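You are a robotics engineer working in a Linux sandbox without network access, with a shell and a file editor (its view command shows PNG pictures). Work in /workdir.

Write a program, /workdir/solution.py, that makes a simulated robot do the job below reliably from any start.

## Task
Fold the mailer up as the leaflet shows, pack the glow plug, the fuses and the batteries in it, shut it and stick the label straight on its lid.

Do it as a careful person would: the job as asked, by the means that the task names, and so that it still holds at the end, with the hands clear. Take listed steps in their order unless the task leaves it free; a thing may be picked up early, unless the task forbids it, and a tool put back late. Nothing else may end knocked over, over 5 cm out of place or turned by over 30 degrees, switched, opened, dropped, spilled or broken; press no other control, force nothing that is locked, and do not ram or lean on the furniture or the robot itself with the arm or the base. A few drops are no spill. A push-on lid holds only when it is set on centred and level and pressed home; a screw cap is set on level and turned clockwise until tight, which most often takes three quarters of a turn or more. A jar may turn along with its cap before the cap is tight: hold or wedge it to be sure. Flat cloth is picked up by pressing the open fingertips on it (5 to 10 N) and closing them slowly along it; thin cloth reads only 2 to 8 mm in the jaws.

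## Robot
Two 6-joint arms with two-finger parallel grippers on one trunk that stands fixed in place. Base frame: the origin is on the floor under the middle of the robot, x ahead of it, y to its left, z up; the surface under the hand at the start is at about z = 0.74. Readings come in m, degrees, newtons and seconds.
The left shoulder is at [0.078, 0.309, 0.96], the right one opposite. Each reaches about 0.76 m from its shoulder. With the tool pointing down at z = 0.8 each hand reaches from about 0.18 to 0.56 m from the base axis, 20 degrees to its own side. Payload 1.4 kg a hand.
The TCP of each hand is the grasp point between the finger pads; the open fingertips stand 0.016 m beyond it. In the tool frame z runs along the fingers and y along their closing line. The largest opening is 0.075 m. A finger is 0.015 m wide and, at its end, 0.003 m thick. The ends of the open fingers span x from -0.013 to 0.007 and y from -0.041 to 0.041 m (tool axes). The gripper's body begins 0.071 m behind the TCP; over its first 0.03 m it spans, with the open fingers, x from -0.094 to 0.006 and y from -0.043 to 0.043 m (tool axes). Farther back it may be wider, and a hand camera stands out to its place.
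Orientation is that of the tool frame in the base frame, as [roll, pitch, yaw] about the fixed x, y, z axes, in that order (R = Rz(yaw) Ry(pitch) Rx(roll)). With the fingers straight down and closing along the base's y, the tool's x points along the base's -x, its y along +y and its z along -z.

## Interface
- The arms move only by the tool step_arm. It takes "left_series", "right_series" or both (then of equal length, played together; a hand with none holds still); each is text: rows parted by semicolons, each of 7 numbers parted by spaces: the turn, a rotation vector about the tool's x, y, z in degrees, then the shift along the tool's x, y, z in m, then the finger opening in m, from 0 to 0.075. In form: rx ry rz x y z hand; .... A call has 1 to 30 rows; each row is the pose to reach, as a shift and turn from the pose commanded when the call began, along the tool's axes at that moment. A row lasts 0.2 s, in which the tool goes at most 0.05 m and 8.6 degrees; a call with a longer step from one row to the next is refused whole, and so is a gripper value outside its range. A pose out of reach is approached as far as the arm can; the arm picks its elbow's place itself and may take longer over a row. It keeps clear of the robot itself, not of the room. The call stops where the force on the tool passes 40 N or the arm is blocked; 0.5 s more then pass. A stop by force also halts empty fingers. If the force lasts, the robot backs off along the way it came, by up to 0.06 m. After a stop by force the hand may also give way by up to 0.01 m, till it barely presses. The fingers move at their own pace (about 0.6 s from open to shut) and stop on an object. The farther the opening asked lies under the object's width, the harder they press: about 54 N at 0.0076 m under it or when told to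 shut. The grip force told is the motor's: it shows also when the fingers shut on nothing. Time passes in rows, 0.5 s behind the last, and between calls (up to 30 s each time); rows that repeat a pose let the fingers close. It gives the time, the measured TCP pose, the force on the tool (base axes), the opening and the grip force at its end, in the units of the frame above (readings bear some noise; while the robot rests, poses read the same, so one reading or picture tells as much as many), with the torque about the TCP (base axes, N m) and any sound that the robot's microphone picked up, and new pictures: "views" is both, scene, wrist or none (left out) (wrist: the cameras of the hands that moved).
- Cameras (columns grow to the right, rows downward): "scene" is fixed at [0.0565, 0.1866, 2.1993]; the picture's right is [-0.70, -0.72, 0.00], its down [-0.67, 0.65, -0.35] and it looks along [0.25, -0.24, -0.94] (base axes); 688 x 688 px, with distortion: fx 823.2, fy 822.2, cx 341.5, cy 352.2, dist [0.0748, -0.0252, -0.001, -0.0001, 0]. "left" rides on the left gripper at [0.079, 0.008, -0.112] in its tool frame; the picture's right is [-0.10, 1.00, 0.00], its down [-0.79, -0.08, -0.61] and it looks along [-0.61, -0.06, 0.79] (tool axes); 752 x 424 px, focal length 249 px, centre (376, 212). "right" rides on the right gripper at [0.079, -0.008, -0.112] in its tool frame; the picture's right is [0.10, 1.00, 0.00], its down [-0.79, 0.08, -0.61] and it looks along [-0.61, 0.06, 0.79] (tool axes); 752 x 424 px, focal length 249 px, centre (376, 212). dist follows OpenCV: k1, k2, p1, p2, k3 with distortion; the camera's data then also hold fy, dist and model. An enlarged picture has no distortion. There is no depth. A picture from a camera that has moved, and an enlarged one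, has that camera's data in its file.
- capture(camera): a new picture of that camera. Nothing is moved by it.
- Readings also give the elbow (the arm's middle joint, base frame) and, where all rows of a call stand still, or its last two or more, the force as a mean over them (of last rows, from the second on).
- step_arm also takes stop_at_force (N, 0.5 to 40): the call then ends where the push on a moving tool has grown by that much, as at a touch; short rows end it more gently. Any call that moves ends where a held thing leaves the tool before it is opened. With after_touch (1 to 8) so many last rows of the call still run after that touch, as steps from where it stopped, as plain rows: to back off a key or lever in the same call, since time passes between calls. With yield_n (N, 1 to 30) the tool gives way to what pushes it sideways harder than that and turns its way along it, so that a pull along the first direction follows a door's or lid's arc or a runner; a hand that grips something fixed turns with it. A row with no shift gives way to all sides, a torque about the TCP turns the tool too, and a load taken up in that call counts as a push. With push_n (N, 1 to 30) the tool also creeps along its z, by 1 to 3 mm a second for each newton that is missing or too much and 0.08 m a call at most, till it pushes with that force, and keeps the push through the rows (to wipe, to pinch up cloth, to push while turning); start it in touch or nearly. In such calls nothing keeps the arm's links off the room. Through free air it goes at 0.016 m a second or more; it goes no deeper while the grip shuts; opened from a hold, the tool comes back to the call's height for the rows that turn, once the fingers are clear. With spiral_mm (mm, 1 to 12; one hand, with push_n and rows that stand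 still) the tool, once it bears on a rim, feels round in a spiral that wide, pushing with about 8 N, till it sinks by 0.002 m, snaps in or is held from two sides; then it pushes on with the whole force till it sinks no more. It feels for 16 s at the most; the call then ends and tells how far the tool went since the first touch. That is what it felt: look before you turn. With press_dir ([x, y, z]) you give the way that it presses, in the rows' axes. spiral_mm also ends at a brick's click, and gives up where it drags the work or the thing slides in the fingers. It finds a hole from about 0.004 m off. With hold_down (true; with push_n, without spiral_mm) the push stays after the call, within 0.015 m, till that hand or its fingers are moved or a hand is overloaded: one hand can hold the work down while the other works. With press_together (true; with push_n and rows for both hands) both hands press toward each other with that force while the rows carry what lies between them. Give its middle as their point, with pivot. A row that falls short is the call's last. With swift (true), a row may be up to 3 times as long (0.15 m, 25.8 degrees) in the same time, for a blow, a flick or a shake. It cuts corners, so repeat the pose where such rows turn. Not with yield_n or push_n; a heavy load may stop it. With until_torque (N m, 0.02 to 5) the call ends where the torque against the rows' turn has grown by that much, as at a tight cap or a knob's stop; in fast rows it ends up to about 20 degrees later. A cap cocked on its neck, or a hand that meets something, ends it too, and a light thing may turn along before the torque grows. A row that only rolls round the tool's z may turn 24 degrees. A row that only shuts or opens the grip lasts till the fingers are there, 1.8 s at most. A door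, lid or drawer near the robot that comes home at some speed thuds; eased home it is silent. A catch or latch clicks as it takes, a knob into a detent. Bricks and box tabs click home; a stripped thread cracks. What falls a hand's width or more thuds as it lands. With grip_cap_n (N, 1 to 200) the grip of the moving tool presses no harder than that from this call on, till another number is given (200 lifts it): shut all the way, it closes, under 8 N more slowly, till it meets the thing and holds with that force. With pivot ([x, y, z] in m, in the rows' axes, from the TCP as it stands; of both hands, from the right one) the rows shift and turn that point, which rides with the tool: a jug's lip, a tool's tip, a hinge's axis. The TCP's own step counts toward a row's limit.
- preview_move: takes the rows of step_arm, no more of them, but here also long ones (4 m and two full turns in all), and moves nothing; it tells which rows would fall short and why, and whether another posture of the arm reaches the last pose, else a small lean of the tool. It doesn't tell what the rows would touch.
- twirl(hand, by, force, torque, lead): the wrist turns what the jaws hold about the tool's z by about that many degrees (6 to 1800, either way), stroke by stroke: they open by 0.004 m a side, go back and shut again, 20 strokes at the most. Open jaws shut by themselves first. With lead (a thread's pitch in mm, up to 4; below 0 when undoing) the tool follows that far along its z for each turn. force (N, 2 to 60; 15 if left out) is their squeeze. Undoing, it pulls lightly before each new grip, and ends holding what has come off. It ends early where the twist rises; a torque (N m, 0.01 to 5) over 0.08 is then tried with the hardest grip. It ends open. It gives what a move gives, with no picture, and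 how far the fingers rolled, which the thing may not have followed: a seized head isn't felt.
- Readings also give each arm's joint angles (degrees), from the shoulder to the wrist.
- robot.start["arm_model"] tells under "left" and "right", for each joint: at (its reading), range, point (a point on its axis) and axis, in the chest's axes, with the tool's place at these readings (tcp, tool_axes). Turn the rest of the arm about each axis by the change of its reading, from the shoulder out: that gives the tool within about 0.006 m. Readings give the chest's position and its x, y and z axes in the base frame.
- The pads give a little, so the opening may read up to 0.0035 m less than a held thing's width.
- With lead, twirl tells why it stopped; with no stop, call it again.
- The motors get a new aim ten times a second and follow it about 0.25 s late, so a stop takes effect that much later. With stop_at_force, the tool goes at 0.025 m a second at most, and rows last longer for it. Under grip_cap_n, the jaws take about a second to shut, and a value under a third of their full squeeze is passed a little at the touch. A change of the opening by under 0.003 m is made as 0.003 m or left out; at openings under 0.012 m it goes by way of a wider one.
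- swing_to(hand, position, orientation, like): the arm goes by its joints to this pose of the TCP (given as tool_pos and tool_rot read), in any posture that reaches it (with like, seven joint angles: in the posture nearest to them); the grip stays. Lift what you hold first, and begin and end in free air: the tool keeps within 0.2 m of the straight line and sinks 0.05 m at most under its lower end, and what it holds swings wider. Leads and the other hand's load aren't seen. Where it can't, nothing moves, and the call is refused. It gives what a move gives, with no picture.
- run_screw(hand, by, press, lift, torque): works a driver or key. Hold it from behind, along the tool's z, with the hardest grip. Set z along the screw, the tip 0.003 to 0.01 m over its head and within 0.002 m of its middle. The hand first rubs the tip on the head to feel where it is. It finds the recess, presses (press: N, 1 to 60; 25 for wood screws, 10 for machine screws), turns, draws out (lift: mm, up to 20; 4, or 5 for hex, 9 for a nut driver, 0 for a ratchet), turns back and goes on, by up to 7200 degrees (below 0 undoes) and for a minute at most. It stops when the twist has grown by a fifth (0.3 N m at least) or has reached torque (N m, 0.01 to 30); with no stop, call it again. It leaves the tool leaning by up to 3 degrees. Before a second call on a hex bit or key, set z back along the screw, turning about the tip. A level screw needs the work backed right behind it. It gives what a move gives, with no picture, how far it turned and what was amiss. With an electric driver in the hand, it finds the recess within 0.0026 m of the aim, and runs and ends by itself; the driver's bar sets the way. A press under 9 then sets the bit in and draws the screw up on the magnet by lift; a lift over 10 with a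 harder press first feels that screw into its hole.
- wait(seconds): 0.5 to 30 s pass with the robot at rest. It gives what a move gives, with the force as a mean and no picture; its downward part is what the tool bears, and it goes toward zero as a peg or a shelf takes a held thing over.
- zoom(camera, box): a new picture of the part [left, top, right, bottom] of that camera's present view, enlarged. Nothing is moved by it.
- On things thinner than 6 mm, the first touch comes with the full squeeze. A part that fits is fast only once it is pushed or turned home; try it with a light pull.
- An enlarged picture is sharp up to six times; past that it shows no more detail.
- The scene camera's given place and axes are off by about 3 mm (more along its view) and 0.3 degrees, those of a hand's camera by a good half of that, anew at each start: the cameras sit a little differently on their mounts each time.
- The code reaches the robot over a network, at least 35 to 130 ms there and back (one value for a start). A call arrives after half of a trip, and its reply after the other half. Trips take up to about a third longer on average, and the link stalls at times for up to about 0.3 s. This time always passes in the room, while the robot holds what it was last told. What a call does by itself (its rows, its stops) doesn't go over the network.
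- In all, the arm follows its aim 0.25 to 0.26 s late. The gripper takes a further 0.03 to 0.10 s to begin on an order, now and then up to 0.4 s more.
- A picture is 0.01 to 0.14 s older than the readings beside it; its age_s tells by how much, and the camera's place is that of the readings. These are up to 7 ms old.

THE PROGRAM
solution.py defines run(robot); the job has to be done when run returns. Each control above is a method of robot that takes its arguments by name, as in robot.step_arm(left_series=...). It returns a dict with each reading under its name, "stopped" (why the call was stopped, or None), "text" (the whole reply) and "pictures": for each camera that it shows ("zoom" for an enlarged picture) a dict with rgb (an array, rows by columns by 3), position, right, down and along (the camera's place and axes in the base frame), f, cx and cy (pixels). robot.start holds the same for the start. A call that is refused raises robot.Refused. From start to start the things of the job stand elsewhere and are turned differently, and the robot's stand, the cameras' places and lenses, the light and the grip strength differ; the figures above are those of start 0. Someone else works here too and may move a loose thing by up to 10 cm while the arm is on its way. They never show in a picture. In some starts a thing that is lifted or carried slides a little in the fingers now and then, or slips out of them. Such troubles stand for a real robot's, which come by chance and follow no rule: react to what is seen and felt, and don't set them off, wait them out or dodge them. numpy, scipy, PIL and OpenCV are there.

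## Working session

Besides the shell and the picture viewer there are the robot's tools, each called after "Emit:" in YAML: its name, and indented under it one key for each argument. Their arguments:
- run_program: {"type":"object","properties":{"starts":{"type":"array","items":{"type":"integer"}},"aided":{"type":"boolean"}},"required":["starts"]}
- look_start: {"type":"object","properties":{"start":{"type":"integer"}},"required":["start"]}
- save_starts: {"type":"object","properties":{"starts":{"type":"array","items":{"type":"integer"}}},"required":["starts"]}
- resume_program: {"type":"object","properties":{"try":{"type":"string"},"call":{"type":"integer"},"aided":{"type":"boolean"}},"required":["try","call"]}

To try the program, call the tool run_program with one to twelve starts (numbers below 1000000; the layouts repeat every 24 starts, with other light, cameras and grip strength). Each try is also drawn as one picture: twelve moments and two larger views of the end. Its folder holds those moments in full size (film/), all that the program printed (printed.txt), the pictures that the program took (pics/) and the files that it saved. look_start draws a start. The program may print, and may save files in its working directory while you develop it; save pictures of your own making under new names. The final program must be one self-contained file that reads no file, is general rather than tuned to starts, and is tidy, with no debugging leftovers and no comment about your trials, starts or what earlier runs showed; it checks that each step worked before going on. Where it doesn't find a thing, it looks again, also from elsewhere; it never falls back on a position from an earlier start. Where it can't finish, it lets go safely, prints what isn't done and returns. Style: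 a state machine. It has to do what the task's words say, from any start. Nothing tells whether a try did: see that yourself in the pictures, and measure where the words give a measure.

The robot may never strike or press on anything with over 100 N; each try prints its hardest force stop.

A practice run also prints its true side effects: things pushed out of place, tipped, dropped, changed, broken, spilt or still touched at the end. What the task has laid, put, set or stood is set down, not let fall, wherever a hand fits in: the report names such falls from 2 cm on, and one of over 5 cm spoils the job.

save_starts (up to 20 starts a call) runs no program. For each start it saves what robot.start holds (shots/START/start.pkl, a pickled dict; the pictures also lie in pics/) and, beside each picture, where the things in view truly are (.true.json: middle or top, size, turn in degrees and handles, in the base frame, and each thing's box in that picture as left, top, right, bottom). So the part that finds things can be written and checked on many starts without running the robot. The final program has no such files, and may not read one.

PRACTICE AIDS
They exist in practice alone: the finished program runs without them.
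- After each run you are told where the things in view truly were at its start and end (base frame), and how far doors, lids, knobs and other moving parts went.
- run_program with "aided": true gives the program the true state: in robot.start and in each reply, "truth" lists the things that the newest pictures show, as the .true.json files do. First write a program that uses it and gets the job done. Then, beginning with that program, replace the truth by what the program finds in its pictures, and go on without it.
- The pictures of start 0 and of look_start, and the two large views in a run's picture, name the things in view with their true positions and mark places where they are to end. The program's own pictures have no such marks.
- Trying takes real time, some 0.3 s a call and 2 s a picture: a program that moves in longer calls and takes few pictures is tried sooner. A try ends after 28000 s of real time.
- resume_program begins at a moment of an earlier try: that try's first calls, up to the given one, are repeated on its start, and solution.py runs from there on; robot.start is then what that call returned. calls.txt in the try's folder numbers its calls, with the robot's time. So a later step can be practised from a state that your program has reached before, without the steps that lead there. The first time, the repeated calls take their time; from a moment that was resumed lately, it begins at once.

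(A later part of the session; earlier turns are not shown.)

```bash
cd /workdir; cat src/40_skills.py
```

```text
# ---------------------------------------------------------------- skills

HOLD = 22       # the force with which a hand holds the mailer down
CLAMPED = 81    # at this angle of the front and the back wall, their ears still clear a side that is not yet raised
FLAP_STOP = 116     # at this angle the flap meets the folded wings
DRAG = 10       # that with which a fingertip bears on what it drags


def shelf_distance(X):
    """How near points come to the shelf that the robot's arms stand on."""
    return np.max([X[:, 0] - 155, abs(X[:, 1]) - 425, X[:, 2] - 170], 0).min()


def apart(X, Y):
    return cKDTree(X).query(Y)[0].min()


def longest(tracks):
    """Of hands, each with a track, the first with the longest one."""
    arm, track = max(tracks, key=lambda entry: len(entry[1]))
    if len(track) < 2:
        raise Trouble('the mailer is out of reach')
    return arm, track


class Worker:
    """The movements that the job is made of. Poses are given in the mailer's frame."""

    def __init__(self, robot):
        self.rig = Rig(robot)
        self.left, self.right = self.rig.arms['left'], self.rig.arms['right']
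        self.hand = {1: self.right, -1: self.left}
        self.mailer = Tracker(self.rig)
        self.angles = self.mailer.angles
        self.cartons, self.label = goods(), Label()
        self.things = self.cartons + [self.label]
        self.tabs = Counter()               # by a side's sign: how many of its two tabs have clicked home
        self.front_enough = 70              # the angle that the front wall has to keep
        self.wings_enough = 86              # from this angle on, a wing is expected to slip inside its wall
        self.near, self.far = 348, 625      # from where to where ahead of the robot the table is known to be free

    def at(self, T):
        return self.mailer.M @ T

    def way(self, v):
        return self.mailer.M[:3, :3] @ v

    def where(self, arm):
        return inv(self.mailer.M) @ arm.true_pose()

    @staticmethod
    def up(arm, height):
        """The path on which a hand eases off and rises to a height."""
        path = Path(arm).by(NO_FORCE, rows=1 + int(np.linalg.norm(arm.force) > 8))
        rise = height - path.pose[2, 3]
        return path.by(UP * rise, within=np.inf) if rise > 3 else path

    def room(self, X, but=None):
        """How near points come to the robot's own shelf or the things on the table."""
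        things = [thing.distance(X).min() for thing in self.things if thing.T is not None and thing is not but]
        return min([shelf_distance(X)] + things)

    def clearance(self, arm, poses, shape=None, but=None):
        """How near a hand in these poses comes to the mailer or to anything else."""
        X = np.vstack([arm.body(T, shape) for T in poses])
        return min(self.room(X, but), card_distance(self.angles, apply(inv(self.mailer.M), X)))

    def other(self, arm):
        return self.left if arm is self.right else self.right

    def nearest_first(self):
        return (self.left, self.right) if self.mailer.M[1, 3] > 0 else (self.right, self.left)

    def route(self, arm, T, height=80, alone=True):
        """A path that rises to a height and goes on to a pose of the base frame, by a detour where it must."""
        other = self.other(arm).body(self.other(arm).true_pose())

        def room(poses):
            hands = [apart(arm.body(step), other) - 14 for step in poses if alone]
            return min([self.clearance(arm, poses)] + hands)

        start = self.up(arm, height).pose
        enough = min(22, room([start, T]) - 3)
        detours = [np.zeros(3), UP * 70, self.way([0, -110, 0]), np.array([-70, 0, 30]), np.array([-110, 0, 90]), np.array([0, 90 * arm.side, 20])]
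        ways = [(shifted(start, a), shifted(T, b)) for a in detours for b in detours]
        paths = []
        for A, B in sorted(ways, key=lambda w: gap(start, w[0])[0] + gap(*w)[0] + gap(w[1], T)[0]):
            path = self.up(arm, height).grip(0)
            first = len(path.rows) - 1
            if all(max(gap(start, step)) <= 1 or arm.posture(step) is not None for step in (A, B, T)):
                for step in (A, B, T):
                    if max(gap(path.pose, step)) > 1.5:
                        path.swing(step)
                paths.append((room([arm.forward(row[0]) for row in path.rows[first:]]), path))
                if paths[-1][0] >= enough:
                    break
        if not paths:
            raise Trouble('the %s hand cannot reach its place' % arm.name)
        return max(paths, key=lambda entry: entry[0])[1]

    def go(self, *goals, height=80, **options):
        """Takes hands to poses of the base frame. One waits for the other as long as it takes to keep them apart."""
        paths = [self.route(arm, T, height, len(goals) == 1) for arm, T in goals]
        if len(paths) == 2:
            tracks = [[path.arm.body(path.arm.forward(row[0])) for row in path.rows] for path in paths]

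            def merit(delay):
                n = max(map(len, tracks)) + abs(delay)
                rows = [np.clip(np.arange(n) - max(0, way * delay), 0, len(track) - 1) for track, way in zip(tracks, (1, -1))]
                return min(45, *[apart(tracks[0][i], tracks[1][j]) for i, j in zip(*rows)]) - abs(delay) / 10

            delay = max((0, 4, -4, 9, -9, len(tracks[1]), -len(tracks[0])), key=merit)
            paths[delay < 0].rows[:0] = paths[delay < 0].rows[:1] * abs(delay)
        self.rig.play(*paths, **options)
        self.rig.rest()
        for arm, T in goals:
            if arm.slack or gap(arm.true_pose(), T)[0] > 12:
                LOG('RESYNC', arm.name, arm.slack, (arm.true_pose() - T)[:3, 3])
                self.rig.swing_to(arm, arm.aim - arm.offset)
            if gap(arm.true_pose(), T)[0] > 15 and arm.aim[2] < 40 and arm.low[2] < 34:
                arm.low[2] += 6
                raise Trouble('the %s arm does not stretch so far' % arm.name)

    def park(self, *arms, beyond=()):
        """Takes hands out to their own sides, beyond the mailer and these poses, from where their cameras overlook it."""
        y = np.clip([T[1, 3] for T in (self.mailer.M, *beyond)], -130, 160)
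        self.go(*[(arm, pose([300, arm.side * (305 + max(arm.side * y)), 190], attitude(165 * arm.side, (150 * arm.side, 12)))) for arm in arms])

    def look(self):
        """Checks the mailer's place and creases with the hands' cameras."""
        if not self.mailer.observe(*map(self.rig.picture, HANDS)):
            raise Trouble('the mailer is not to be seen')

    def review(self, *creases):
        """Looks at the whole mailer from both sides, with an open mind about these creases."""
        self.park(self.left, self.right)
        self.mailer.expect({name: self.angles[name] for name in creases}, UNSURE)
        self.look()

    def approach(self, height, *goals, **options):
        """Takes hands to this height above their places and looks; again if the mailer has been moved."""
        for _ in range(3):
            before = self.mailer.M
            self.go(*[(arm, self.at(raised(T, height))) for arm, T in goals], height=max(height, 80), **options)
            self.look()
            if max(gap(before, self.mailer.M)) < 15:
                return
        raise Trouble('the mailer does not lie still')

    def hold(self, arm, T, force, against=NO_FORCE):
        """A hand comes down on the card and presses."""
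        T = self.at(T)
        against = self.way(against)
        path = Path(arm).grip(0).to(shifted(T, UP * 12), rows=3).dwell().to(T, -UP * 2, rows=2).dwell()
        self.rig.play(path.to(T, (against - UP * force) / 2, rows=2))
        if abs(arm.true_pose()[2, 3] - T[2, 3]) > 14:
            raise Trouble('the %s hand did not come down on the card' % arm.name)
        excess = np.clip(arm.felt[2] - force / 2, -4, 10)
        self.rig.play(Path(arm).to(T, against - UP * (force - excess), rows=2))
        REP('hold', arm)

    def pinch(self, arm, T, depth=45, force=30):
        """Takes a panel between the fingers."""
        self.rig.play(Path(arm).grip(30).to(self.at(shifted(T, -T[:3, 2] * depth)), rows=2).to(self.at(T), step=15))
        self.rig.settle(arm, self.at(T), 2.5)
        self.rig.play(Path(arm).grip(0).dwell(3), grip_cap_n=force)
        REP('pinched', arm)
        if arm.width < 1:
            raise Trouble('the fingers missed the card')

    def unpinch(self, arm):
        path = Path(arm).to(arm.true_pose(), rows=2).grip(30).dwell(3)
        self.rig.play(path.by(-path.pose[:3, 2] * 60), grip_cap_n=200)

    def clamp(self, arm, sign):
        """Takes hold of the front and the back wall by the ears at one side, and draws them nearly upright."""
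        bias = 1
        for _ in range(6):
            walls = np.array([self.angles[name] for name in WALLS])
            reach = next((r for r in range(35, 45) if on_ears(self.angles, sign, r)[1] < OPEN), 45)
            path = Path(arm)
            for t in np.r_[0, 0, np.linspace(0, 1, 9)]:
                T, opening = on_ears({**self.angles, **dict(zip(WALLS, walls + t * (CLAMPED + 2 - walls)))}, sign, reach)
                above = not path.rows
                path.grip(opening).to(self.at(shifted(T, [0, bias, 10 * above])), -UP * min(18, 2 * len(path.rows)), rows=1 + 2 * above)
            self.rig.play(path.dwell())
            self.mailer.expect(dict.fromkeys(WALLS, CLAMPED), UNSURE)
            self.look()
            REP('clamped r%d est %.1f %.1f' % (reach, self.angles['front'], self.angles['back']), arm)
            front, back = (self.angles[name] for name in WALLS)
            if reach < 39 and abs(front - back) < 7 and abs(front + back - 2 * CLAMPED) < 14:
                return
            bias += np.clip(0.25 * (front - back), -2.5, 2.5) * (reach < 39)
            self.rig.play(self.up(arm, 80))
            self.mailer.expect({name: min(self.angles[name], 76) for name in WALLS}, 6)
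            self.look()
        raise Trouble('the front and the back wall do not come upright')

    def set_walls(self, move, goal):
        """The holding hand takes the front and the back wall from where they were last seen to this angle."""
        holder, wanted = self.hand[-move.sign], dict.fromkeys(WALLS, goal)
        if move.holding == 'pinch':
            self.rig.play(Path(holder).by(NO_FORCE, force=self.way([0, goal - 90, -16]), rows=2))
            return
        now, then = (ear_spots(angles, -move.sign) for angles in (self.angles, {**self.angles, **wanted}))
        spans = [(back - front)[1:] for front, back in (now, then)]
        R = turn(np.array([np.clip(bearing(spans[1]) - bearing(spans[0]), -6, 6), 0, 0]))
        T = self.at(pose(then.mean(0) - R @ now.mean(0), R) @ inv(self.mailer.M) @ holder.forward(holder.aim))
        change = np.linalg.norm(spans[1]) - np.linalg.norm(spans[0])
        LOG('   set_walls roll %.1f change %.1f' % (bearing(spans[1]) - bearing(spans[0]), change))
        opening = max(holder.opening + change * (abs(change) > 1.5), 13)
        self.rig.play(Path(holder).grip(opening).to(T, holder.force, rows=3).dwell())
        self.mailer.expect(wanted, 5)

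    def withdraw(self, height, *arms):
        self.rig.play(*[self.up(arm, height) for arm in arms])
        self.look()

    def touch(self, move):
        """One hand holds the mailer, and the other comes against the card where the bend begins."""
        arm, holder, bend = self.hand[move.sign], self.hand[-move.sign], move.bend
        touch, aside = bend.pose(bend.start), bend.aside(bend.start)
        above, beside = move.above, move.beside
        if move.holding == 'pinch':
            self.park(arm)
            self.approach(90, (holder, move.held))
            self.pinch(holder, move.held)
            self.rig.play(Path(holder).to(holder.true_pose(), -UP * 16, rows=2))
            self.approach(80, (arm, above))
        elif move.holding == 'clamp':
            self.approach(90, (holder, move.held), (arm, above))
            self.clamp(holder, -move.sign)
        else:
            self.approach(80, (holder, move.held), (arm, above))
            self.hold(holder, move.held, np.clip(4.5 * bend.push, 19, HOLD), aside * min(6, 2 + bend.inward))
        self.mailer.expect({name: self.angles[name] for name in bend.outcome(bend.start)}, 5)
        self.mailer.expect({bend.crease: bend.start}, UNSURE)
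        height = touch[2, 3] - standing(touch[:3, :3], 0, 0, 0, bend.opening(bend.start))[2, 3]
        down = -UP * np.interp(height, [0, 3], [3.5 if isinstance(bend, Lift) else 1, 0])
        path = Path(arm).grip(bend.opening(bend.start)).to(self.at(above)).to(self.at(blend(above, beside, 0.75))).to(self.at(beside), down, rows=2)
        self.rig.play(path.to(self.at(touch), down - self.way(aside) * bend.inward, rows=3).dwell())
        error = self.where(arm)[:3, 3] - touch[:3, 3]
        LOG('touch', bend.crease, error, 'F', self.mailer.M[:3, :3].T @ arm.felt)
        if isinstance(bend, Lift):
            bend.shift = np.clip(error, -6, 6)
        elif np.linalg.norm(error) > 15:
            raise Trouble('the fingers did not get behind the ' + bend.panel)

    def follow(self, arm, bend, start, goal):
        path = Path(arm)
        for angle in np.linspace(start, goal, int((goal - start) / 11) + 2)[1:]:
            path.grip(bend.opening(angle)).to(self.at(bend.pose(angle)), self.way(bend.force(angle)), 10 if isinstance(bend, Lift) else 30)
        return path

    def stroke(self, arm, bend, goal):
        """Bends a crease towards the goal, harder while the fingers lag behind, and tells the angle reached."""
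        angles = np.arange(bend.start, goal + 30)
        places = np.array([bend.pose(angle)[:3, 3] for angle in angles])
        marks = [bend.start] + [mark for mark in bend.marks if bend.start + 20 < mark < goal - 12] + [goal] * 4
        for start, mark in zip(marks, marks[1:]):
            self.rig.play(self.follow(arm, bend, start, mark))
            here = self.where(arm)[:3, 3]
            misses = np.linalg.norm(places - here, axis=1)
            reached = angles[misses.argmin()]
            REP('   stroke %.0f/%.0f off %.0f push %.1f out %.1f' % (reached, mark, misses.min(), bend.push, bend.outward), arm)
            if misses.min() > 32 or reached > goal - 2 - bend.inward / 2:
                break
            along, across = bend.directions(reached)
            bend.push += np.clip(0.2 * (bend.pose(mark)[:3, 3] - here) @ across, -1, 2)
            if reached > 50:
                bend.outward += np.clip(0.2 * (places[misses.argmin()] - here) @ along, -1, 2.5)
        return reached

    def release(self, arm, bend, angle):
        """The fingers go back with the card until it stays, and get clear of it."""
        path, rest = Path(arm), bend.left_at(angle)
        for step in np.linspace(angle, rest, int((angle - rest) / 15) + 2)[1:]:
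            path.to(self.at(shifted(bend.pose(step), bend.aside(step) * 12 * isinstance(bend, Lift))))
        self.mailer.expect(bend.outcome(angle), 6)
< truncated lines 282-326 >
...lay(Path(arm).by(self.way(AWAY[bend.panel]) * 4).by(UP * 60), grip_cap_n=200)
        self.look()

    def roll(self, move):
        """Raises a side, rolls it in between the front and the back wall, and draws its tabs into their slots."""
        arm, roll = self.hand[move.sign], move.bend
        self.touch(move)
        self.rig.play(self.follow(arm, roll, roll.start, 90))
        self.set_walls(move, 88)
        self.rig.play(self.follow(arm, roll, 90, 155))
        if any(self.curl(move, goal) for goal in (88, 86.5, 89)):
            self.rig.play(self.follow(arm, roll, 220, move.goal).dwell())
            REP('rolled', arm)
            self.set_walls(move, 90.5)
            self.mailer.expect({roll.crease: 57, roll.top: 50, roll.panel: 62}, UNSURE)
            self.lock(arm, move.sign)
        else:
            self.mailer.expect({roll.crease: min(50, self.angles[roll.crease]), roll.top: 45, roll.panel: 15}, UNSURE)
        self.rig.play(self.up(arm, 80 if self.tabs[move.sign] else 125))
        REP('up', arm)
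        self.let_off(move)

    def curl(self, move, goal):
        """Turns the inner wall down between the front and the back wall, set to this angle. Tells whether it has passed.

        If these lean in, it lands on them; if they lean out, their ears stand in its way.
        """
        arm, roll = self.hand[move.sign], move.bend
        for _ in range(2):
            self.mailer.expect({name: roll.angles(155)[name] for name in (roll.crease, roll.top, roll.panel)}, 10)
            self.mailer.expect({SIDES[move.sign] + ear: 90 for ear in (' front ear', ' back ear')}, 5)
            self.look()
            REP('at155 est %.1f %.1f' % (self.angles['front'], self.angles['back']), arm, self.hand[-move.sign])
            if self.angles[roll.crease] < 70:
                return False
            if max(abs(self.angles[name] - goal) for name in WALLS) < 2:
                break
            self.set_walls(move, goal)
        self.rig.play(self.follow(arm, roll, 155, 220).dwell(2))
        REP('curled', arm)
        if self.where(arm)[2, 3] < roll.pose(220)[2, 3] + 13:
            return True
        self.rig.play(Path(arm).grip(roll.opening(155)).to(self.at(roll.pose(155)), rows=4))
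        return False

    def lock(self, arm, sign):
        """Fingers astride a rolled side work at it until its tabs click home, and open."""
        before, place = self.rig.clicks, arm.true_pose()[:3, 3]
        place[2] = min(place[2], 20)
        for pinch in (8, 6, 10, 5, 8):
            self.squeeze(arm, sign, place)
            if 4 < arm.width < 11 and self.rig.clicks < before + 2:
                self.draw_down(arm, pinch)
            if arm.width < 4 or self.rig.clicks > before:
                break
            self.rig.play(Path(arm).to(arm.true_pose()).grip(arm.width + 6).dwell())
        self.count_tabs(sign, self.rig.clicks - before)
        self.rig.play(Path(arm).to(arm.true_pose(), rows=2).grip(arm.width + 22).dwell(2), grip_cap_n=200)

    def count_tabs(self, sign, clicks):
        """Two tabs in their slots lock a side, and two locked sides the walls between them."""
        self.tabs[sign] += clicks
        if self.tabs[sign]:
            self.mailer.know(double_wall(sign), 3 * (self.tabs[sign] < 2))
        if min(self.tabs[1], self.tabs[-1]) >= 2:
            self.mailer.know(dict.fromkeys(WALLS, 90), 0)

    def squeeze(self, arm, sign, place):
        """Shuts a double wall. The hand rocks outward meanwhile, which lifts the tabs over the base."""
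        inward, outward, upright = (pose(place, self.way(leaning(31, lean, sign))) for lean in (-7, 4, 0))
        self.rig.play(Path(arm).to(inward, step=10).grip(0).dwell(2).to(outward, rows=3).dwell().to(upright).dwell(), grip_cap_n=25)
        REP('squeezed', arm)

    def draw_down(self, arm, pinch):
        """Grips a shut double wall so lightly that the fingers slide down it, and take the inner wall along."""
        self.rig.play(Path(arm).to(arm.true_pose()).grip(arm.width + 4).dwell())
        self.rig.play(Path(arm).grip(0).dwell(4), grip_cap_n=pinch)
        REP('regripped %d' % pinch, arm)
        self.rig.play(Path(arm).by(-UP * 2, force=-UP * 21, rows=5).dwell())
        REP('slid', arm)

    def seat(self, arm, sign, y):
        """Presses a double wall down by its top, which drives its tabs home."""
        T, before = standing(leaning(28, 0, sign), sign * 88.5, y, WALL + 1), self.rig.clicks
        self.approach(85, (arm, T))
        self.hold(arm, T, 18)
        self.rig.play(Path(arm).dwell(3))
        self.count_tabs(sign, self.rig.clicks - before)
        self.withdraw(85, arm)

    def relock(self, arm, sign):
        """Takes a double wall between the fingers again, and works at its tabs."""
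        T = pose([sign * 88, 0, 20], leaning(31, 0, sign))
        self.approach(85, (arm, T))
        self.rig.play(Path(arm).grip(36).dwell(3).to(self.at(T), step=15))
        self.lock(arm, sign)
        self.withdraw(90, arm)

    def crease_flap(self, arm, holder, sign):
        """Takes the flap between the fingers and turns it over as far as the wrist allows."""
        def grasp(lid, flap):
            return self.at(on_flap({**self.angles, 'lid': lid, 'flap': flap}, sign))

        def through(*stages):
            path = Path(arm)
            for lid, flap in between(stages):
                path.to(grasp(lid, flap))
            return path

        T = on_flap(self.angles, sign)
        self.approach(80, (arm, shifted(T, -T[:3, 2] * 55)), (holder, on_wall(-sign)))
        self.hold(holder, on_wall(-sign), 20)
        start = self.angles['lid'], self.angles['flap']
        self.pinch(arm, on_flap(self.angles, sign), 52)
        far = next(flap for flap in range(104, 60, -2) if arm.solve(grasp(-14, flap + 4), arm.aim)[1] < 1)
        self.rig.play(through(start, (-14, far)).dwell(2))
        REP('turned %d' % far, arm)
        self.rig.wait(2)
        self.rig.play(through((-14, far), (0, KEPT * far)))
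        self.unpinch(arm)
        self.mailer.expect({'flap': KEPT * far, 'lid': 0}, UNSURE)
        self.withdraw(90, holder)

    def astride(self, arm, sign, panel, *stages):
        """The path through stages of lid angle, flap angle, the hand's lean, its opening, and its push along the lid and down."""
        path = Path(arm)
        for lid, flap, lean, opening, along, down in between(stages):
            T = on_corner({**self.angles, 'lid': lid, 'flap': flap}, sign, lean, opening, panel)
            path.grip(opening).to(self.at(T), self.way([0, sin(lid), -cos(lid)]) * along - UP * down)
        return path

    def tuck(self, arm, sign):
        """Pinches the corner of lid and flap, and brings it down so that the flap goes in behind the front wall."""
        self.approach(0, (arm, shifted(on_corner(self.angles, sign, 10, 50, 'flap'), UP * 30)))
        lid, flap = self.angles['lid'], self.angles['flap']
        T = self.at(on_corner(self.angles, sign, 10, 50, 'flap'))
        self.rig.play(Path(arm).grip(50).to(shifted(T, UP * 15), rows=3))
        self.rig.settle(arm, shifted(T, UP * 15), 2)
        self.rig.play(Path(arm).to(T, -UP, rows=2))
        REP('landed', arm)
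        low = 76, FLAP_STOP, 42, 39, 3.5, 3
        self.rig.play(self.astride(arm, sign, 'flap', (lid, flap, 10, 50, 1, 0), (max(lid, 5), flap + 15, 10, 50, 5, 0), (max(lid, 8), 95, 8, 50, 6, 0),
                                   (max(lid, 14), FLAP_STOP, 3, 44, 7, 0), (max(lid, 24), FLAP_STOP, 0, 39, 7, 0), (45, FLAP_STOP, 15, 39, 5, 1), low),
                      grip_cap_n=15)
        REP('over', arm)
        if gap(arm.true_pose(), arm.forward(arm.aim))[0] > 25:
            self.wings_enough = max(self.wings_enough, min(self.angles[side + ' wing'] for side in SIDES.values()) + 3)
            raise Trouble('a wing does not go in')
        self.rig.play(self.astride(arm, sign, 'lid', low, (77, 105, 18, 42, 0, 3), (80, 95, 15, 58, 0, 4), (91, 90, 15, 58, 0, 14)).dwell(3), grip_cap_n=200)
        self.rig.play(self.up(arm, 140))
        self.mailer.expect({'lid': 88, 'flap': 90}, UNSURE)
        self.review()

    def passable(self, arm, poses):
        """These poses, up to the first in which a hand cannot work on the mailer."""
        def fits(T):
            home, X = arm.points[0] - T[:3, 3], arm.body(T, UPPER_POINTS)
            return (abs(wrap(bearing(T[:3, 0]) - bearing(home))) < 120 and np.linalg.norm(home[:2]) < 575
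                    and X[:, 2].min() > 15 and shelf_distance(X) > 30 and self.room(arm.body(T)) > 12
                    and all(arm.posture(step) is not None for step in (T, raised(T, 90))))

        return list(takewhile(fits, poses))

    def trail(self, arm, spot, course):
        """The poses in which a fingertip can follow a spot of the mailer along a course, as far as it can."""
        places, best = [apply(M, spot) for M in course], []
        places = list(takewhile(lambda place: place[0] > self.near and np.linalg.norm((place - arm.points[0])[:2]) < 590, places))
        if len(places) < 2:
            return best
        home = bearing(arm.points[0] - places[0])
        for lean, camera in product((22, 36, 10, 50), (0, 50 * arm.side, -50 * arm.side, 95 * arm.side, -95 * arm.side)):
            poses = [standing(attitude(home + camera, (home, lean)), *place) for place in places]
            if len(best) < len(poses) and self.passable(arm, [poses[len(best)]]) and self.clearance(arm, poses[:1], UPPER_POINTS) > 12:
                best = max(best, self.passable(arm, poses), key=len)
        return best

    def land(self, *tracks):
        """Sets shut fingers down, with care, at the starts of their tracks, and presses."""
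        self.rig.play(*[Path(arm).grip(0).to(shifted(track[0], UP * 12), rows=3) for arm, track in tracks])
        for arm, track in tracks:
            self.rig.settle(arm, shifted(track[0], UP * 12), 2)
        self.rig.play(*[Path(arm).to(track[0], -UP * 2, rows=2).to(track[0], -UP * DRAG, rows=3).dwell() for arm, track in tracks])
        LOG('landed', *[((arm.true_pose() - track[0])[:3, 3], arm.felt) for arm, track in tracks])

    def haul(self, *tracks, down=0.0):
        """Hands follow their tracks in step, pressing down with this force, and make up for their lag in the end."""
        paths = [Path(arm) for arm, _ in tracks]
        for path, (_, track) in zip(paths, tracks):
            for A, B in zip(track, track[1:]):
                step = (B - A)[:3, 3]
                path.to(B, down * (0.5 * step / max(np.linalg.norm(step), 8) - UP), 45, rows=2)
        self.rig.play(*[path.dwell() for path in paths])
        for _ in range(2):
            lags = [(arm, (track[-1] - arm.true_pose())[:3, 3] * [1, 1, 0]) for arm, track in tracks]
            REP('hauling lag %s' % [round(np.linalg.norm(lag)) for _, lag in lags], *[arm for arm, _ in lags])
            if not 5 < max(np.linalg.norm(lag) for _, lag in lags) < 40:
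                break
            self.rig.play(*[Path(arm).by(lag, force=arm.force, rows=2).dwell() for arm, lag in lags])

    def lift_off(self, *arms):
        """Hands that have slid something relax where they are, and rise."""
        self.rig.play(*[Path(arm).to(arm.true_pose(), rows=3).by(UP * 80) for arm in arms])

    def reach_for(self, *tracks):
        """Takes hands above the starts of their tracks. Tells whether the mailer still lies where it did, and the tracks as they now lie."""
        before = self.mailer.M
        self.approach(90, *[(arm, inv(before) @ track[0]) for arm, track in tracks])
        if max(gap(before, self.mailer.M)) > 20:
            return []
        return [(arm, [self.at(inv(before) @ T) for T in track]) for arm, track in tracks]

    def steer(self, course):
        """Takes the mailer by its front wall along a course of poses, as far as one grip reaches."""
        tracks = [(arm, self.passable(arm, [M @ on_front(self.angles, camera, 18, 15) for M in course]))
                  for camera in (0, 180) for arm in self.nearest_first()]
        arm, track = longest(tracks)
        G = inv(course[0]) @ track[0]
        self.park(self.other(arm), beyond=track)
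        if self.reach_for((arm, track)):
            self.pinch(arm, G, force=20)
            held, start = shifted(G, (self.where(arm) - G)[:3, 3] * [1, 1, 0]), arm.true_pose()
            self.haul((arm, [M @ held for M in course[:len(track)]]))
            self.mailer.follow(held[:3, 3], arm.true_pose()[:3, 3], turn_of((arm.true_pose() @ inv(start))[:3, :3])[2])
            self.unpinch(arm)
            self.look()

    def slide(self, course):
        """Slides the mailer along a straight course with a fingertip, as far as it reaches."""
        spots = sorted(flat_spots(self.angles), key=lambda spot: np.linalg.norm(spot - MIDDLE[:3, 3]))[:6]
        arm, track = longest((arm, self.trail(arm, spot, course)) for spot in spots for arm in self.nearest_first())
        self.park(self.other(arm), beyond=track)
        self.drag_mailer((arm, track))

    def swivel(self, course):
        """Turns the mailer along a course with a fingertip of each hand, as far as they reach."""
        def clear(ends):
            lines = [np.linspace(arm.points[0], T[:3, 3], 12)[:, :2] for arm, T in zip(arms, ends)]
            return apart(*lines) > 170 and apart(*[arm.body(T) for arm, T in zip(arms, ends)]) > 60

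        def leverage(steps):
            return (len(steps) - 1) * gap(*steps[0])[0] if steps else 0

        arms, best = (self.left, self.right), []
        pairs = product(*[[self.trail(arm, spot, course[:9]) for spot in flat_spots(self.angles)] for arm in arms])
        for steps in sorted((list(zip(*pair)) for pair in pairs), key=leverage, reverse=True):
            if leverage(steps) > leverage(best):
                best = max(best, list(takewhile(clear, steps)), key=leverage)
        if not best:
            raise Trouble('the mailer is out of reach')
        self.drag_mailer(*zip(arms, zip(*best)))

    def drag_mailer(self, *tracks):
        """Fingertips drag the mailer along their tracks. It slips a little under them."""
        LOG('tracks', *[(arm.name, (inv(self.mailer.M) @ track[0])[:2, 3], track[0][:2, 3], track[-1][:2, 3], len(track), round(bearing(track[0][:3, 0])), round(np.degrees(np.arccos(-track[0][2, 2])))) for arm, track in tracks])
        if tracks := self.reach_for(*tracks):
            self.land(*tracks)
            before = np.array([arm.true_pose()[:3, 3] for arm, _ in tracks])
            self.haul(*tracks, down=DRAG)
            after = before + 0.8 * ([arm.true_pose()[:3, 3] for arm, _ in tracks] - before)
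            twist = wrap(bearing(after[-1] - after[0]) - bearing(before[-1] - before[0]))
            self.mailer.follow(apply(inv(self.mailer.M), before.mean(0)), after.mean(0), twist)
            LOG('hauled', self.mailer.x[24:27], true_place())
            self.lift_off(*[arm for arm, _ in tracks])
            self.look()
```

```bash
cd /workdir; cat src/35_things.py src/45_goods.py
```

```text
# ---------------------------------------------------------------- the cartons and the label

class Thing:
    """A block of known size and colour that lies level. T is the pose of its middle, or None while it is not found."""

    def __init__(self, name, size, height, tint=None):
        self.name, self.size, self.height, self.tint = name, np.array(size, float), height, tint
        self.corners = np.array([(x, y, z) for x in (-1, 1) for y in (-1, 1) for z in (-1, 1)]) * self.size / 2
        self.T = None

    def mask(self, picture):
        """The pixels that have its colour, and the white print among them."""
        table = (picture.light > 4.2) & (picture.warmth < picture.card_warmth)
        tint = picture.log[..., ::2] - picture.log[..., 1:2]
        tint = tint - np.median(tint[table], 0)
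        share = tint @ unit(self.tint)
        share = share * (share > 0.9 * np.linalg.norm(tint, axis=2)) / np.linalg.norm(self.tint)
        core = cv2.morphologyEx((share > 0.45).astype(np.uint8), cv2.MORPH_OPEN, np.ones((2, 2), np.uint8))
        near = cv2.dilate(core, cv2.getStructuringElement(cv2.MORPH_ELLIPSE, (23, 23))) > 0
        bright = picture.light > np.median(picture.light[table]) + 0.28
        return (core > 0) | near & (bright | (share > 0.3) & (picture.light > np.median(picture.light[table]) - 0.1))

    def plausible(self, picture, C, T):
        return True

    def distance(self, X, T=None):
        """How far points lie from it, or would if it had this pose."""
        return np.linalg.norm(np.maximum(abs(apply(inv(self.T if T is None else T), X)) - self.size / 2, 0), axis=-1)

    def outline(self, picture, C, T):
        U = picture.pixels(apply(T, self.corners), C)
        return U[cv2.convexHull(U.astype(np.float32), returnPoints=False).ravel()]

    def blobs(self, picture, C):
        """For each patch of about the right size: its place, its rim and the pixels to a millimetre there."""
        mask = cv2.morphologyEx(self.mask(picture).astype(np.uint8), cv2.MORPH_CLOSE, np.ones((7, 7), np.uint8))
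        for rim in cv2.findContours(mask, cv2.RETR_EXTERNAL, cv2.CHAIN_APPROX_NONE)[0]:
            ray = C[:3, :3] @ np.r_[(rim[:, 0].mean(0) - picture.centre) / picture.focal, 1]
            depth = (self.height - C[2, 3]) / min(ray[2], -1e-3)
            if len(rim) > 20 and 0 < depth < 2500:
                T = pose(C[:3, 3] + depth * ray)
                if 0.3 < cv2.contourArea(rim) / cv2.contourArea(self.outline(picture, C, T).astype(np.float32)) < 2.5:
                    yield T[:3, 3], rim[:, 0].astype(float), picture.focal[0] / depth

    def sight(self, picture, C):
        """Its pose in a picture taken from the camera pose C, or None."""
        found = []
        for place, rim, scale in self.blobs(picture, C):
            tolerance = 1 + scale

            def placed(x):
                return pose(place + x[:3], turn(UP * x[3]))

            def misses(x):
                return (outside(self.outline(picture, C, placed(x)), rim) + 0.5) / tolerance

            for yaw in range(0, 360, 60):
                x = np.array([0, 0, 0, yaw], float)
                for width in (8, 8, 4, 4, 2, 2, 1, 1, 1):
                    J, r = slope(misses, x), misses(x)
                    weighted = J.T / (1 + (r / width) ** 2) ** 2
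                    x -= np.linalg.solve(weighted @ J + np.diag([0.01, 0.01, 0.3, 0.01]), weighted @ r + [0, 0, 0.3 * x[2], 0])
                T = placed(x)
                outline = self.outline(picture, C, T)
                marks = np.vstack([np.linspace(a, b, 2 + int(np.linalg.norm(b - a)))
                                   for a, b in zip(outline, np.roll(outline, -1, 0))])
                share = (cKDTree(rim).query(marks)[0] < tolerance + 0.5).mean()
                if share > 0.7 and abs(x[2]) < 0.06 * abs(C[2, 3] - self.height) + 5 and self.plausible(picture, C, T):
                    found.append((share, T))
        self.share = max([f[0] for f in found], default=0)
        return max(found, key=lambda entry: entry[0])[1] if found else None


class Label(Thing):
    """The label. On its feeder, its y points from its free end into the feeder."""

    def __init__(self, height=75, on_feeder=True):
        super().__init__('label', (62, 84, 0.2), height)
        self.on_feeder = on_feeder

    def distance(self, X, T=None):
        """How far points lie from the feeder, with the label on it."""
        return np.linalg.norm(np.maximum(abs(apply(inv(self.T), X) - [0, 30, -37]) - [61, 72, 38], 0), axis=-1)

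    def mask(self, picture):
        return picture.light > np.percentile(picture.light, 99.8) - 0.3

    def plausible(self, picture, C, T):
        """The dark feeder lies round its far end, and the lighter table beyond its free end."""
        if not self.on_feeder:
            return True
        spots = np.array([(x, y, 0) for x in (-42, -20, 0, 20, 42) for y in (10, 30, 55, 80) if y > 50 or abs(x) > 40])
        far, near = (picture.sample(picture.light, picture.pixels(apply(T, spots * way), C)) for way in (1, -1))
        dark, warmth = np.percentile(far, 75), picture.sample(picture.warmth, picture.pixels(apply(T, spots), C))
        return np.median(warmth) < picture.card_warmth and dark < np.percentile(picture.light, 99.8) - 0.9 and dark < np.percentile(near, 75) - 0.2


class Carton(Thing):
    """One of the goods. It is set down at x in the mailer: along the front wall, or behind that and across."""

    def __init__(self, name, size, tint, x, in_front):
        super().__init__(name, size, size[2] / 2, tint)
        self.x, self.in_front, self.packed = x, in_front, False
        self.leans = (12, 25, 0) if in_front else (40, 30, 22)

    def rim(self):
        """Points round it, where it lies."""
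        corners = apply(self.T, self.corners[[0, 2, 6, 4, 0]] * [1, 1, 0])
        return np.vstack([np.linspace(a, b, 8) for a, b in zip(corners, corners[1:])])

    def shows_inside(self, picture, C):
        """Tells whether a camera above the mailer, with this pose in the mailer's frame, sees it between the walls."""
        solid = cv2.morphologyEx(self.mask(picture).astype(np.uint8), cv2.MORPH_OPEN, np.ones((3, 3), np.uint8))
        rays = np.c_[(np.argwhere(solid)[:, ::-1] - picture.centre) / picture.focal, np.ones(solid.sum())] @ C[:3, :3].T
        depth = (2 * self.height - C[2, 3]) / np.minimum(rays[:, 2], -1e-3)
        inside = outside(OUTLINE['base'], C[:3, 3] + depth[:, None] * rays) < -4
        return ((depth[inside] / picture.focal[0]) ** 2).sum() > 0.16 * self.size[0] * self.size[1]

    def berths(self):
        """The hand's poses in which it can be set down, leaning away from the lid."""
        if self.in_front:
            return [pose([self.x, y, 0], attitude(180, (180, 12), (-90, roll))) for y, roll in ((-5, 13), (1, 18), (7, 23))]
        return [pose([self.x, y, 0], attitude(-90, (-90, lean))) for y, lean in ((16, 41), (12, 40), (8, 38))]


def goods():
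    return [Carton('glow plug', (100, 22, 19), (-0.72, -0.47), 0, True),
            Carton('fuses', (60, 40, 16), (1.08, -0.04), -28, False),
            Carton('batteries', (50, 36, 16), (-0.5, 0.58), 29, False)]


# ---------------------------------------------------------------- handling the cartons and the label

GENTLE = 12     # the grip on a carton
OVERVIEW = pose([0, -25, 95], attitude(180, (180, 12), (-90, 16)))
PLACES_TO_SEARCH = [(470, 300), (290, 230), (290, 470), (480, 500), (660, 380), (620, 140)]      # on a hand's own side


def peeling(style):
    """The poses, in the label's frame, from which a hand looks at it twice, in which it takes it, and that peel it off."""
    camera, lean, tilt = style
    G = pose([0, -29, 0], attitude(camera, (0, lean), (-90, tilt)))
    looks = [shifted(G, UP * up - G[:3, 2] * back) for back, up in ((60, 25), (35, 5))]
    return looks + [shifted(G, v) for v in ([0, 0, 0], [0, 0, 15], [0, -8, 35], [0, -33, 60], [0, -53, 90])]


def laying(style):
    """The poses that lay the label on the lid, far end first."""
    return [pose([10, 44 - 71 * cos(slope), LID + 1 + 71 * sin(slope)], attitude(style[0], (0, style[1]), (-90, tilt)))
            for slope, tilt in ((49, 45), (35, 48), (20, 50), (4, 52))]


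def on_label(x, y):
    return standing(attitude(180, (180, 50)), x, y, LID)


BESIDE_LABEL = standing(leaning(25, 30, 1), 70, 0, LID)


class Packer(Worker):
    """Handles the cartons, with the left hand, and the label, with the right one. Their poses are in the base frame."""

    def __init__(self, robot):
        super().__init__(robot)
        self.load = None        # the carton in the left hand, and the pose in which it was taken

    def spot(self, thing, picture):
        """Notes where a picture just taken shows a thing, and tells whether it does."""
        C = self.mailer.camera(picture)
        T = thing.sight(picture, C)
        LOG('  spot', thing.name, picture.camera, None if T is None else (T[:3, 3], round(bearing(T[:3, 0]))))
        if T is None or not (180 < T[0, 3] < 850 and abs(T[1, 3]) < 680) or picture.camera != 'scene' and gap(C, T)[0] > 600:
            return False
        thing.T = T @ flat_pose(0, 0, 180) if thing is not self.label and thing.T is not None and T[:3, 0] @ thing.T[:3, 0] < 0 else T
        return True

    def viewpoint(self, arm, place):
        """A free pose from which a hand's camera has this place in the middle of its view, or None."""
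        home = bearing(arm.points[0] - place)
        for lean, camera in product((0, 15, 30, 45), (0, 50, -50)):
            R = attitude(home + camera, (home, lean))
            T = pose(place - R[:, 2] * 180, R)
            if arm.posture(T) is not None and self.clearance(arm, [T]) > 25:
                return T
        return None

    def find(self, *things):
        """Seeks things from where the cameras are, then over where they were last seen, then all over the table."""
        for camera in ('scene',) + HANDS if things else ():
            picture = self.rig.picture(camera)
            things = [thing for thing in things if not self.spot(thing, picture)]
            if not things:
                return
        for thing in things:
            arm = self.right if thing is self.label else self.left
            places = [] if thing.T is None else [thing.T[:3, 3]]
            for place in places + [np.array([x, y * arm.side, thing.height]) for x, y in PLACES_TO_SEARCH]:
                if (T := self.viewpoint(arm, place)) is not None:
                    self.go((arm, T), height=120)
                    if any(self.spot(thing, self.rig.picture(camera)) for camera in (arm.name, 'scene')):
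                        break
            else:
                raise Trouble('the %s cannot be found' % thing.name)

    def close_in(self, arm, thing, T, opening, height=100):
        """Takes a hand to a pose near a thing and looks at it from there. Tells whether it lies where it was thought to."""
        before = thing.T
        self.go((arm, T), height=height)
        self.rig.play(Path(arm).grip(opening).dwell(3 if opening else 1))
        if not self.spot(thing, self.rig.picture(arm.name)):
            self.rig.play(self.up(arm, height))
            self.find(thing)
            return False
        return gap(before, thing.T)[0] < 35 and gap(before, thing.T)[1] < 15

    def dragging(self, carton, way):
        """The poses in which shut fingers can drag a carton along a way, or None."""
        arm = self.left
        home = bearing(arm.points[0] - way[0][:3, 3])
        for lean in (15, 0, 30, 42, 54):
            for camera in (0, 50, -50, 95, -95):
                R = attitude(home + camera, (home, lean))
                poses = [standing(R, *T[:2, 3], carton.size[2]) for T in way]
                keys = [raised(poses[0], 80), *poses[::3], poses[-1], raised(poses[-1], 80)]
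                if (all(arm.posture(T) is not None and shelf_distance(arm.body(T)) > 30 for T in keys)
                        and self.clearance(arm, keys, UPPER_POINTS, carton) > 14):
                    return poses
        return None

    def drag(self, carton, poses):
        """Slides a carton over the table with a fingertip that passes these poses."""
        arm, before = self.left, carton.T
        if not self.close_in(arm, carton, raised(poses[0], 75), 0):
            return
        poses = [shifted(T, (carton.T - before)[:3, 3] * [1, 1, 0]) for T in poses]
        self.land((arm, poses))
        start = arm.true_pose()
        self.haul((arm, poses), down=DRAG)
        carton.T = shifted(carton.T, (arm.true_pose() - start)[:3, 3] * [1, 1, 0])
        LOG('dragged', carton.T[:3, 3], arm.true_pose()[2, 3])
        self.lift_off(arm)
        if not self.spot(carton, self.rig.picture(arm.name)):
            self.find(carton)

    def carton_grasp(self, carton, T):
        """The best grasp, in its own frame, on a carton that has this pose; or None if there is none."""
        arm, found = self.left, []
        fingers = np.vstack([finger_points(carton.size[1] + 22)[::3], HAND_POINTS])
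        for lean in carton.leans:
            for camera in (0, 180):
                G = standing(attitude(camera, (camera, lean)), 0, 0, 4 - carton.height)
                poses = [shifted(T @ G, UP * z) for z in (0, 40, 90)]
                if all(arm.posture(step) is not None for step in poses):
                    found.append((min(self.clearance(arm, poses, fingers, carton), 14), -len(found), G))
        return max(found)[2] if found and max(found)[0] > 6 else None

    def pick(self, carton, G):
        arm, width = self.left, carton.size[1]
        if not self.close_in(arm, carton, shifted(carton.T @ G, UP * 70), width + 24):
            return
        T = carton.T @ G
        for z in (22, 0):
            self.rig.play(Path(arm).to(shifted(T, UP * z), rows=3))
            self.rig.settle(arm, shifted(T, UP * z), 2)
        self.rig.play(Path(arm).grip(0).dwell(6), grip_cap_n=GENTLE)
        LOG('gripped', carton.name, arm.width, apply(inv(carton.T), arm.true_pose()[:3, 3]))
        if abs(arm.width - width + 1) > 5:
            raise Trouble('the %s was missed' % carton.name)
        arm.shape = np.vstack([HAND_POINTS, apply(inv(G), carton.corners)])
        self.load, carton.T = (carton, T), None

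    def unload(self, T):
        """Lowers the carton in the hand the last of the way to a pose, and opens the fingers."""
        arm, (carton, _) = self.left, self.load
        self.rig.play(Path(arm).to(T, step=8).by(NO_FORCE, force=-UP * 1.5).dwell(), loaded=True)
        REP('set', arm)
        self.rig.play(Path(arm).to(arm.true_pose()).grip(carton.size[1] + 7).dwell(2))
        self.load, arm.shape = None, HAND_POINTS

    def set_in(self):
        """Sets the carton in the hand down at its place in the mailer."""
        arm, (carton, _) = self.left, self.load
        upper = np.vstack([finger_points(carton.size[1] + 6)[400:], UPPER_POINTS])

        def over(T, z):
            return shifted(T, [0, -max(0, z - 26) / 3, z])

        berths = [shifted(T, UP * (CARD + 1 - (arm.shape @ T[2, :3]).min())) for T in carton.berths()]
        T = max(berths, key=lambda T: min(7, self.clearance(arm, [self.at(over(T, z)) for z in range(0, 81, 10)], upper)))
        self.approach(90, (arm, over(T, 80)), loaded=True)
        for z in (62, 26):
            self.rig.play(Path(arm).to(self.at(over(T, z)), step=12), loaded=True)
            self.rig.settle(arm, self.at(over(T, z)), 2.5, 2)
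        self.unload(self.at(T))
        self.rig.play(Path(arm).to(self.at(over(T, 26)), step=13).to(self.at(over(T, 85))))

    def inspect(self):
        """Looks into the mailer, notes which cartons are in it, and tells the pose of the front one if it shows well."""
        self.approach(0, (self.left, OVERVIEW))
        picture = self.rig.picture('left')
        C = inv(self.mailer.M) @ self.mailer.camera(picture)
        for carton in self.cartons:
            carton.packed = carton.shows_inside(picture, C)
        T = self.cartons[0].sight(picture, pose(-UP * CARD) @ C)
        LOG('inside', [carton.packed for carton in self.cartons], None if T is None else (T[:3, 3], bearing(T[:3, 0])))
        return T

    def nudge(self, T):
        """Pushes the carton that has this pose in the mailer towards the front wall."""
        arm, x, y = self.left, np.clip(T[0, 3], -15, 15), min(T[1, 3] + 21, 22)
        behind = standing(attitude(180, (180, 12), (-90, np.interp(y, [0, 18], [20, 28]))), x, y, CARD + 4)
        pushed = standing(attitude(180, (180, 12), (-90, 13)), x, -15, CARD + 4)
        self.rig.play(Path(arm).to(self.at(shifted(behind, [0, -14, 70]))).to(self.at(shifted(behind, UP * 28)), step=14))
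        self.rig.settle(arm, self.at(shifted(behind, UP * 28)), 2)
        self.rig.play(Path(arm).to(self.at(behind), step=8).dwell().to(self.at(pushed), step=6))
        self.rig.settle(arm, self.at(pushed), 3, 2)
        REP('pushed', arm)
        self.rig.play(Path(arm).by(self.way([0, 7, 0])).by(UP * 25).to(self.at(OVERVIEW)))

    def peel(self, style):
        """Takes the label by its free end and peels it off the feeder. Tells whether it is in the fingers."""
        arm, label, poses = self.right, self.label, peeling(style)
        if not self.close_in(arm, label, label.T @ poses[0], 44, 150):
            return False
        self.rig.play(Path(arm).to(label.T @ poses[1], rows=3))
        self.spot(label, self.rig.picture(arm.name))
        G = label.T @ poses[2]
        astride = shifted(G, -5 * G[:3, 1] * np.sign(G[2, 1]))
        self.rig.play(Path(arm).to(astride, step=12))
        self.rig.settle(arm, astride, 2)
        self.rig.play(Path(arm).to(G).grip(0).dwell(3), grip_cap_n=200)
        path = Path(arm)
        for T in poses[3:]:
            path.to(label.T @ T, step=8)
        self.rig.play(path)
        LOG('peeled', arm.width)
        picture = self.rig.picture(arm.name)
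        return label.sight(picture, self.mailer.camera(picture)) is None

    def lay(self, style):
        """Lays the label in the fingers on the lid, and lets it go while the other hand holds it down."""
        arm, holder, poses = self.right, self.left, laying(style)
        self.rig.play(self.up(arm, 160))
        self.approach(0, (arm, shifted(poses[0], UP * 45)), (holder, shifted(on_label(-100, 45), UP * 60)))
        self.rig.play(Path(arm).to(self.at(shifted(poses[0], UP * 8)), rows=3))
        self.rig.settle(arm, self.at(shifted(poses[0], UP * 8)))
        for T in poses:
            self.rig.play(Path(arm).to(self.at(T), step=6))
        REP('laid', arm)
        self.rig.play(Path(holder).to(self.at(shifted(on_label(8, 34), UP * 25))))
        self.hold(holder, on_label(8, 34), 6)
        across = arm.true_pose()[:3, 1]
        path = Path(arm).grip(16).by(8 * across * np.sign(across[2]), rows=2).dwell(2)
        self.rig.play(path.by(self.way([0, -30, 0]), step=6).by(self.way([30, -20, 40])))

    def smooth(self):
        """Strokes the label down from end to end, while the other hand holds the mailer."""
        arm, holder = self.left, self.right
        self.rig.play(self.up(arm, 85))
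        self.approach(85, (arm, on_label(10, 38)), (holder, BESIDE_LABEL))
        self.hold(holder, BESIDE_LABEL, 16)
        self.hold(arm, on_label(10, 40), 7)
        self.rig.play(Path(arm).to(self.at(on_label(10, -38)), self.way([0, -6, -6]), step=10))
        REP('wiped', arm)
        self.withdraw(120, arm, holder)

    def label_on_lid(self):
        """The label's pose in the mailer's frame as the cameras show it on the lid, or None."""
        for camera in HANDS + ('scene',):
            picture = self.rig.picture(camera)
            T = Label(LID, on_feeder=False).sight(picture, inv(self.mailer.M) @ self.mailer.camera(picture))
            LOG('  on lid', camera, None if T is None else (T[:3, 3], bearing(T[:3, 0])))
            if T is not None and np.linalg.norm(T[:2, 3]) < 90:
                return T
        return None
```

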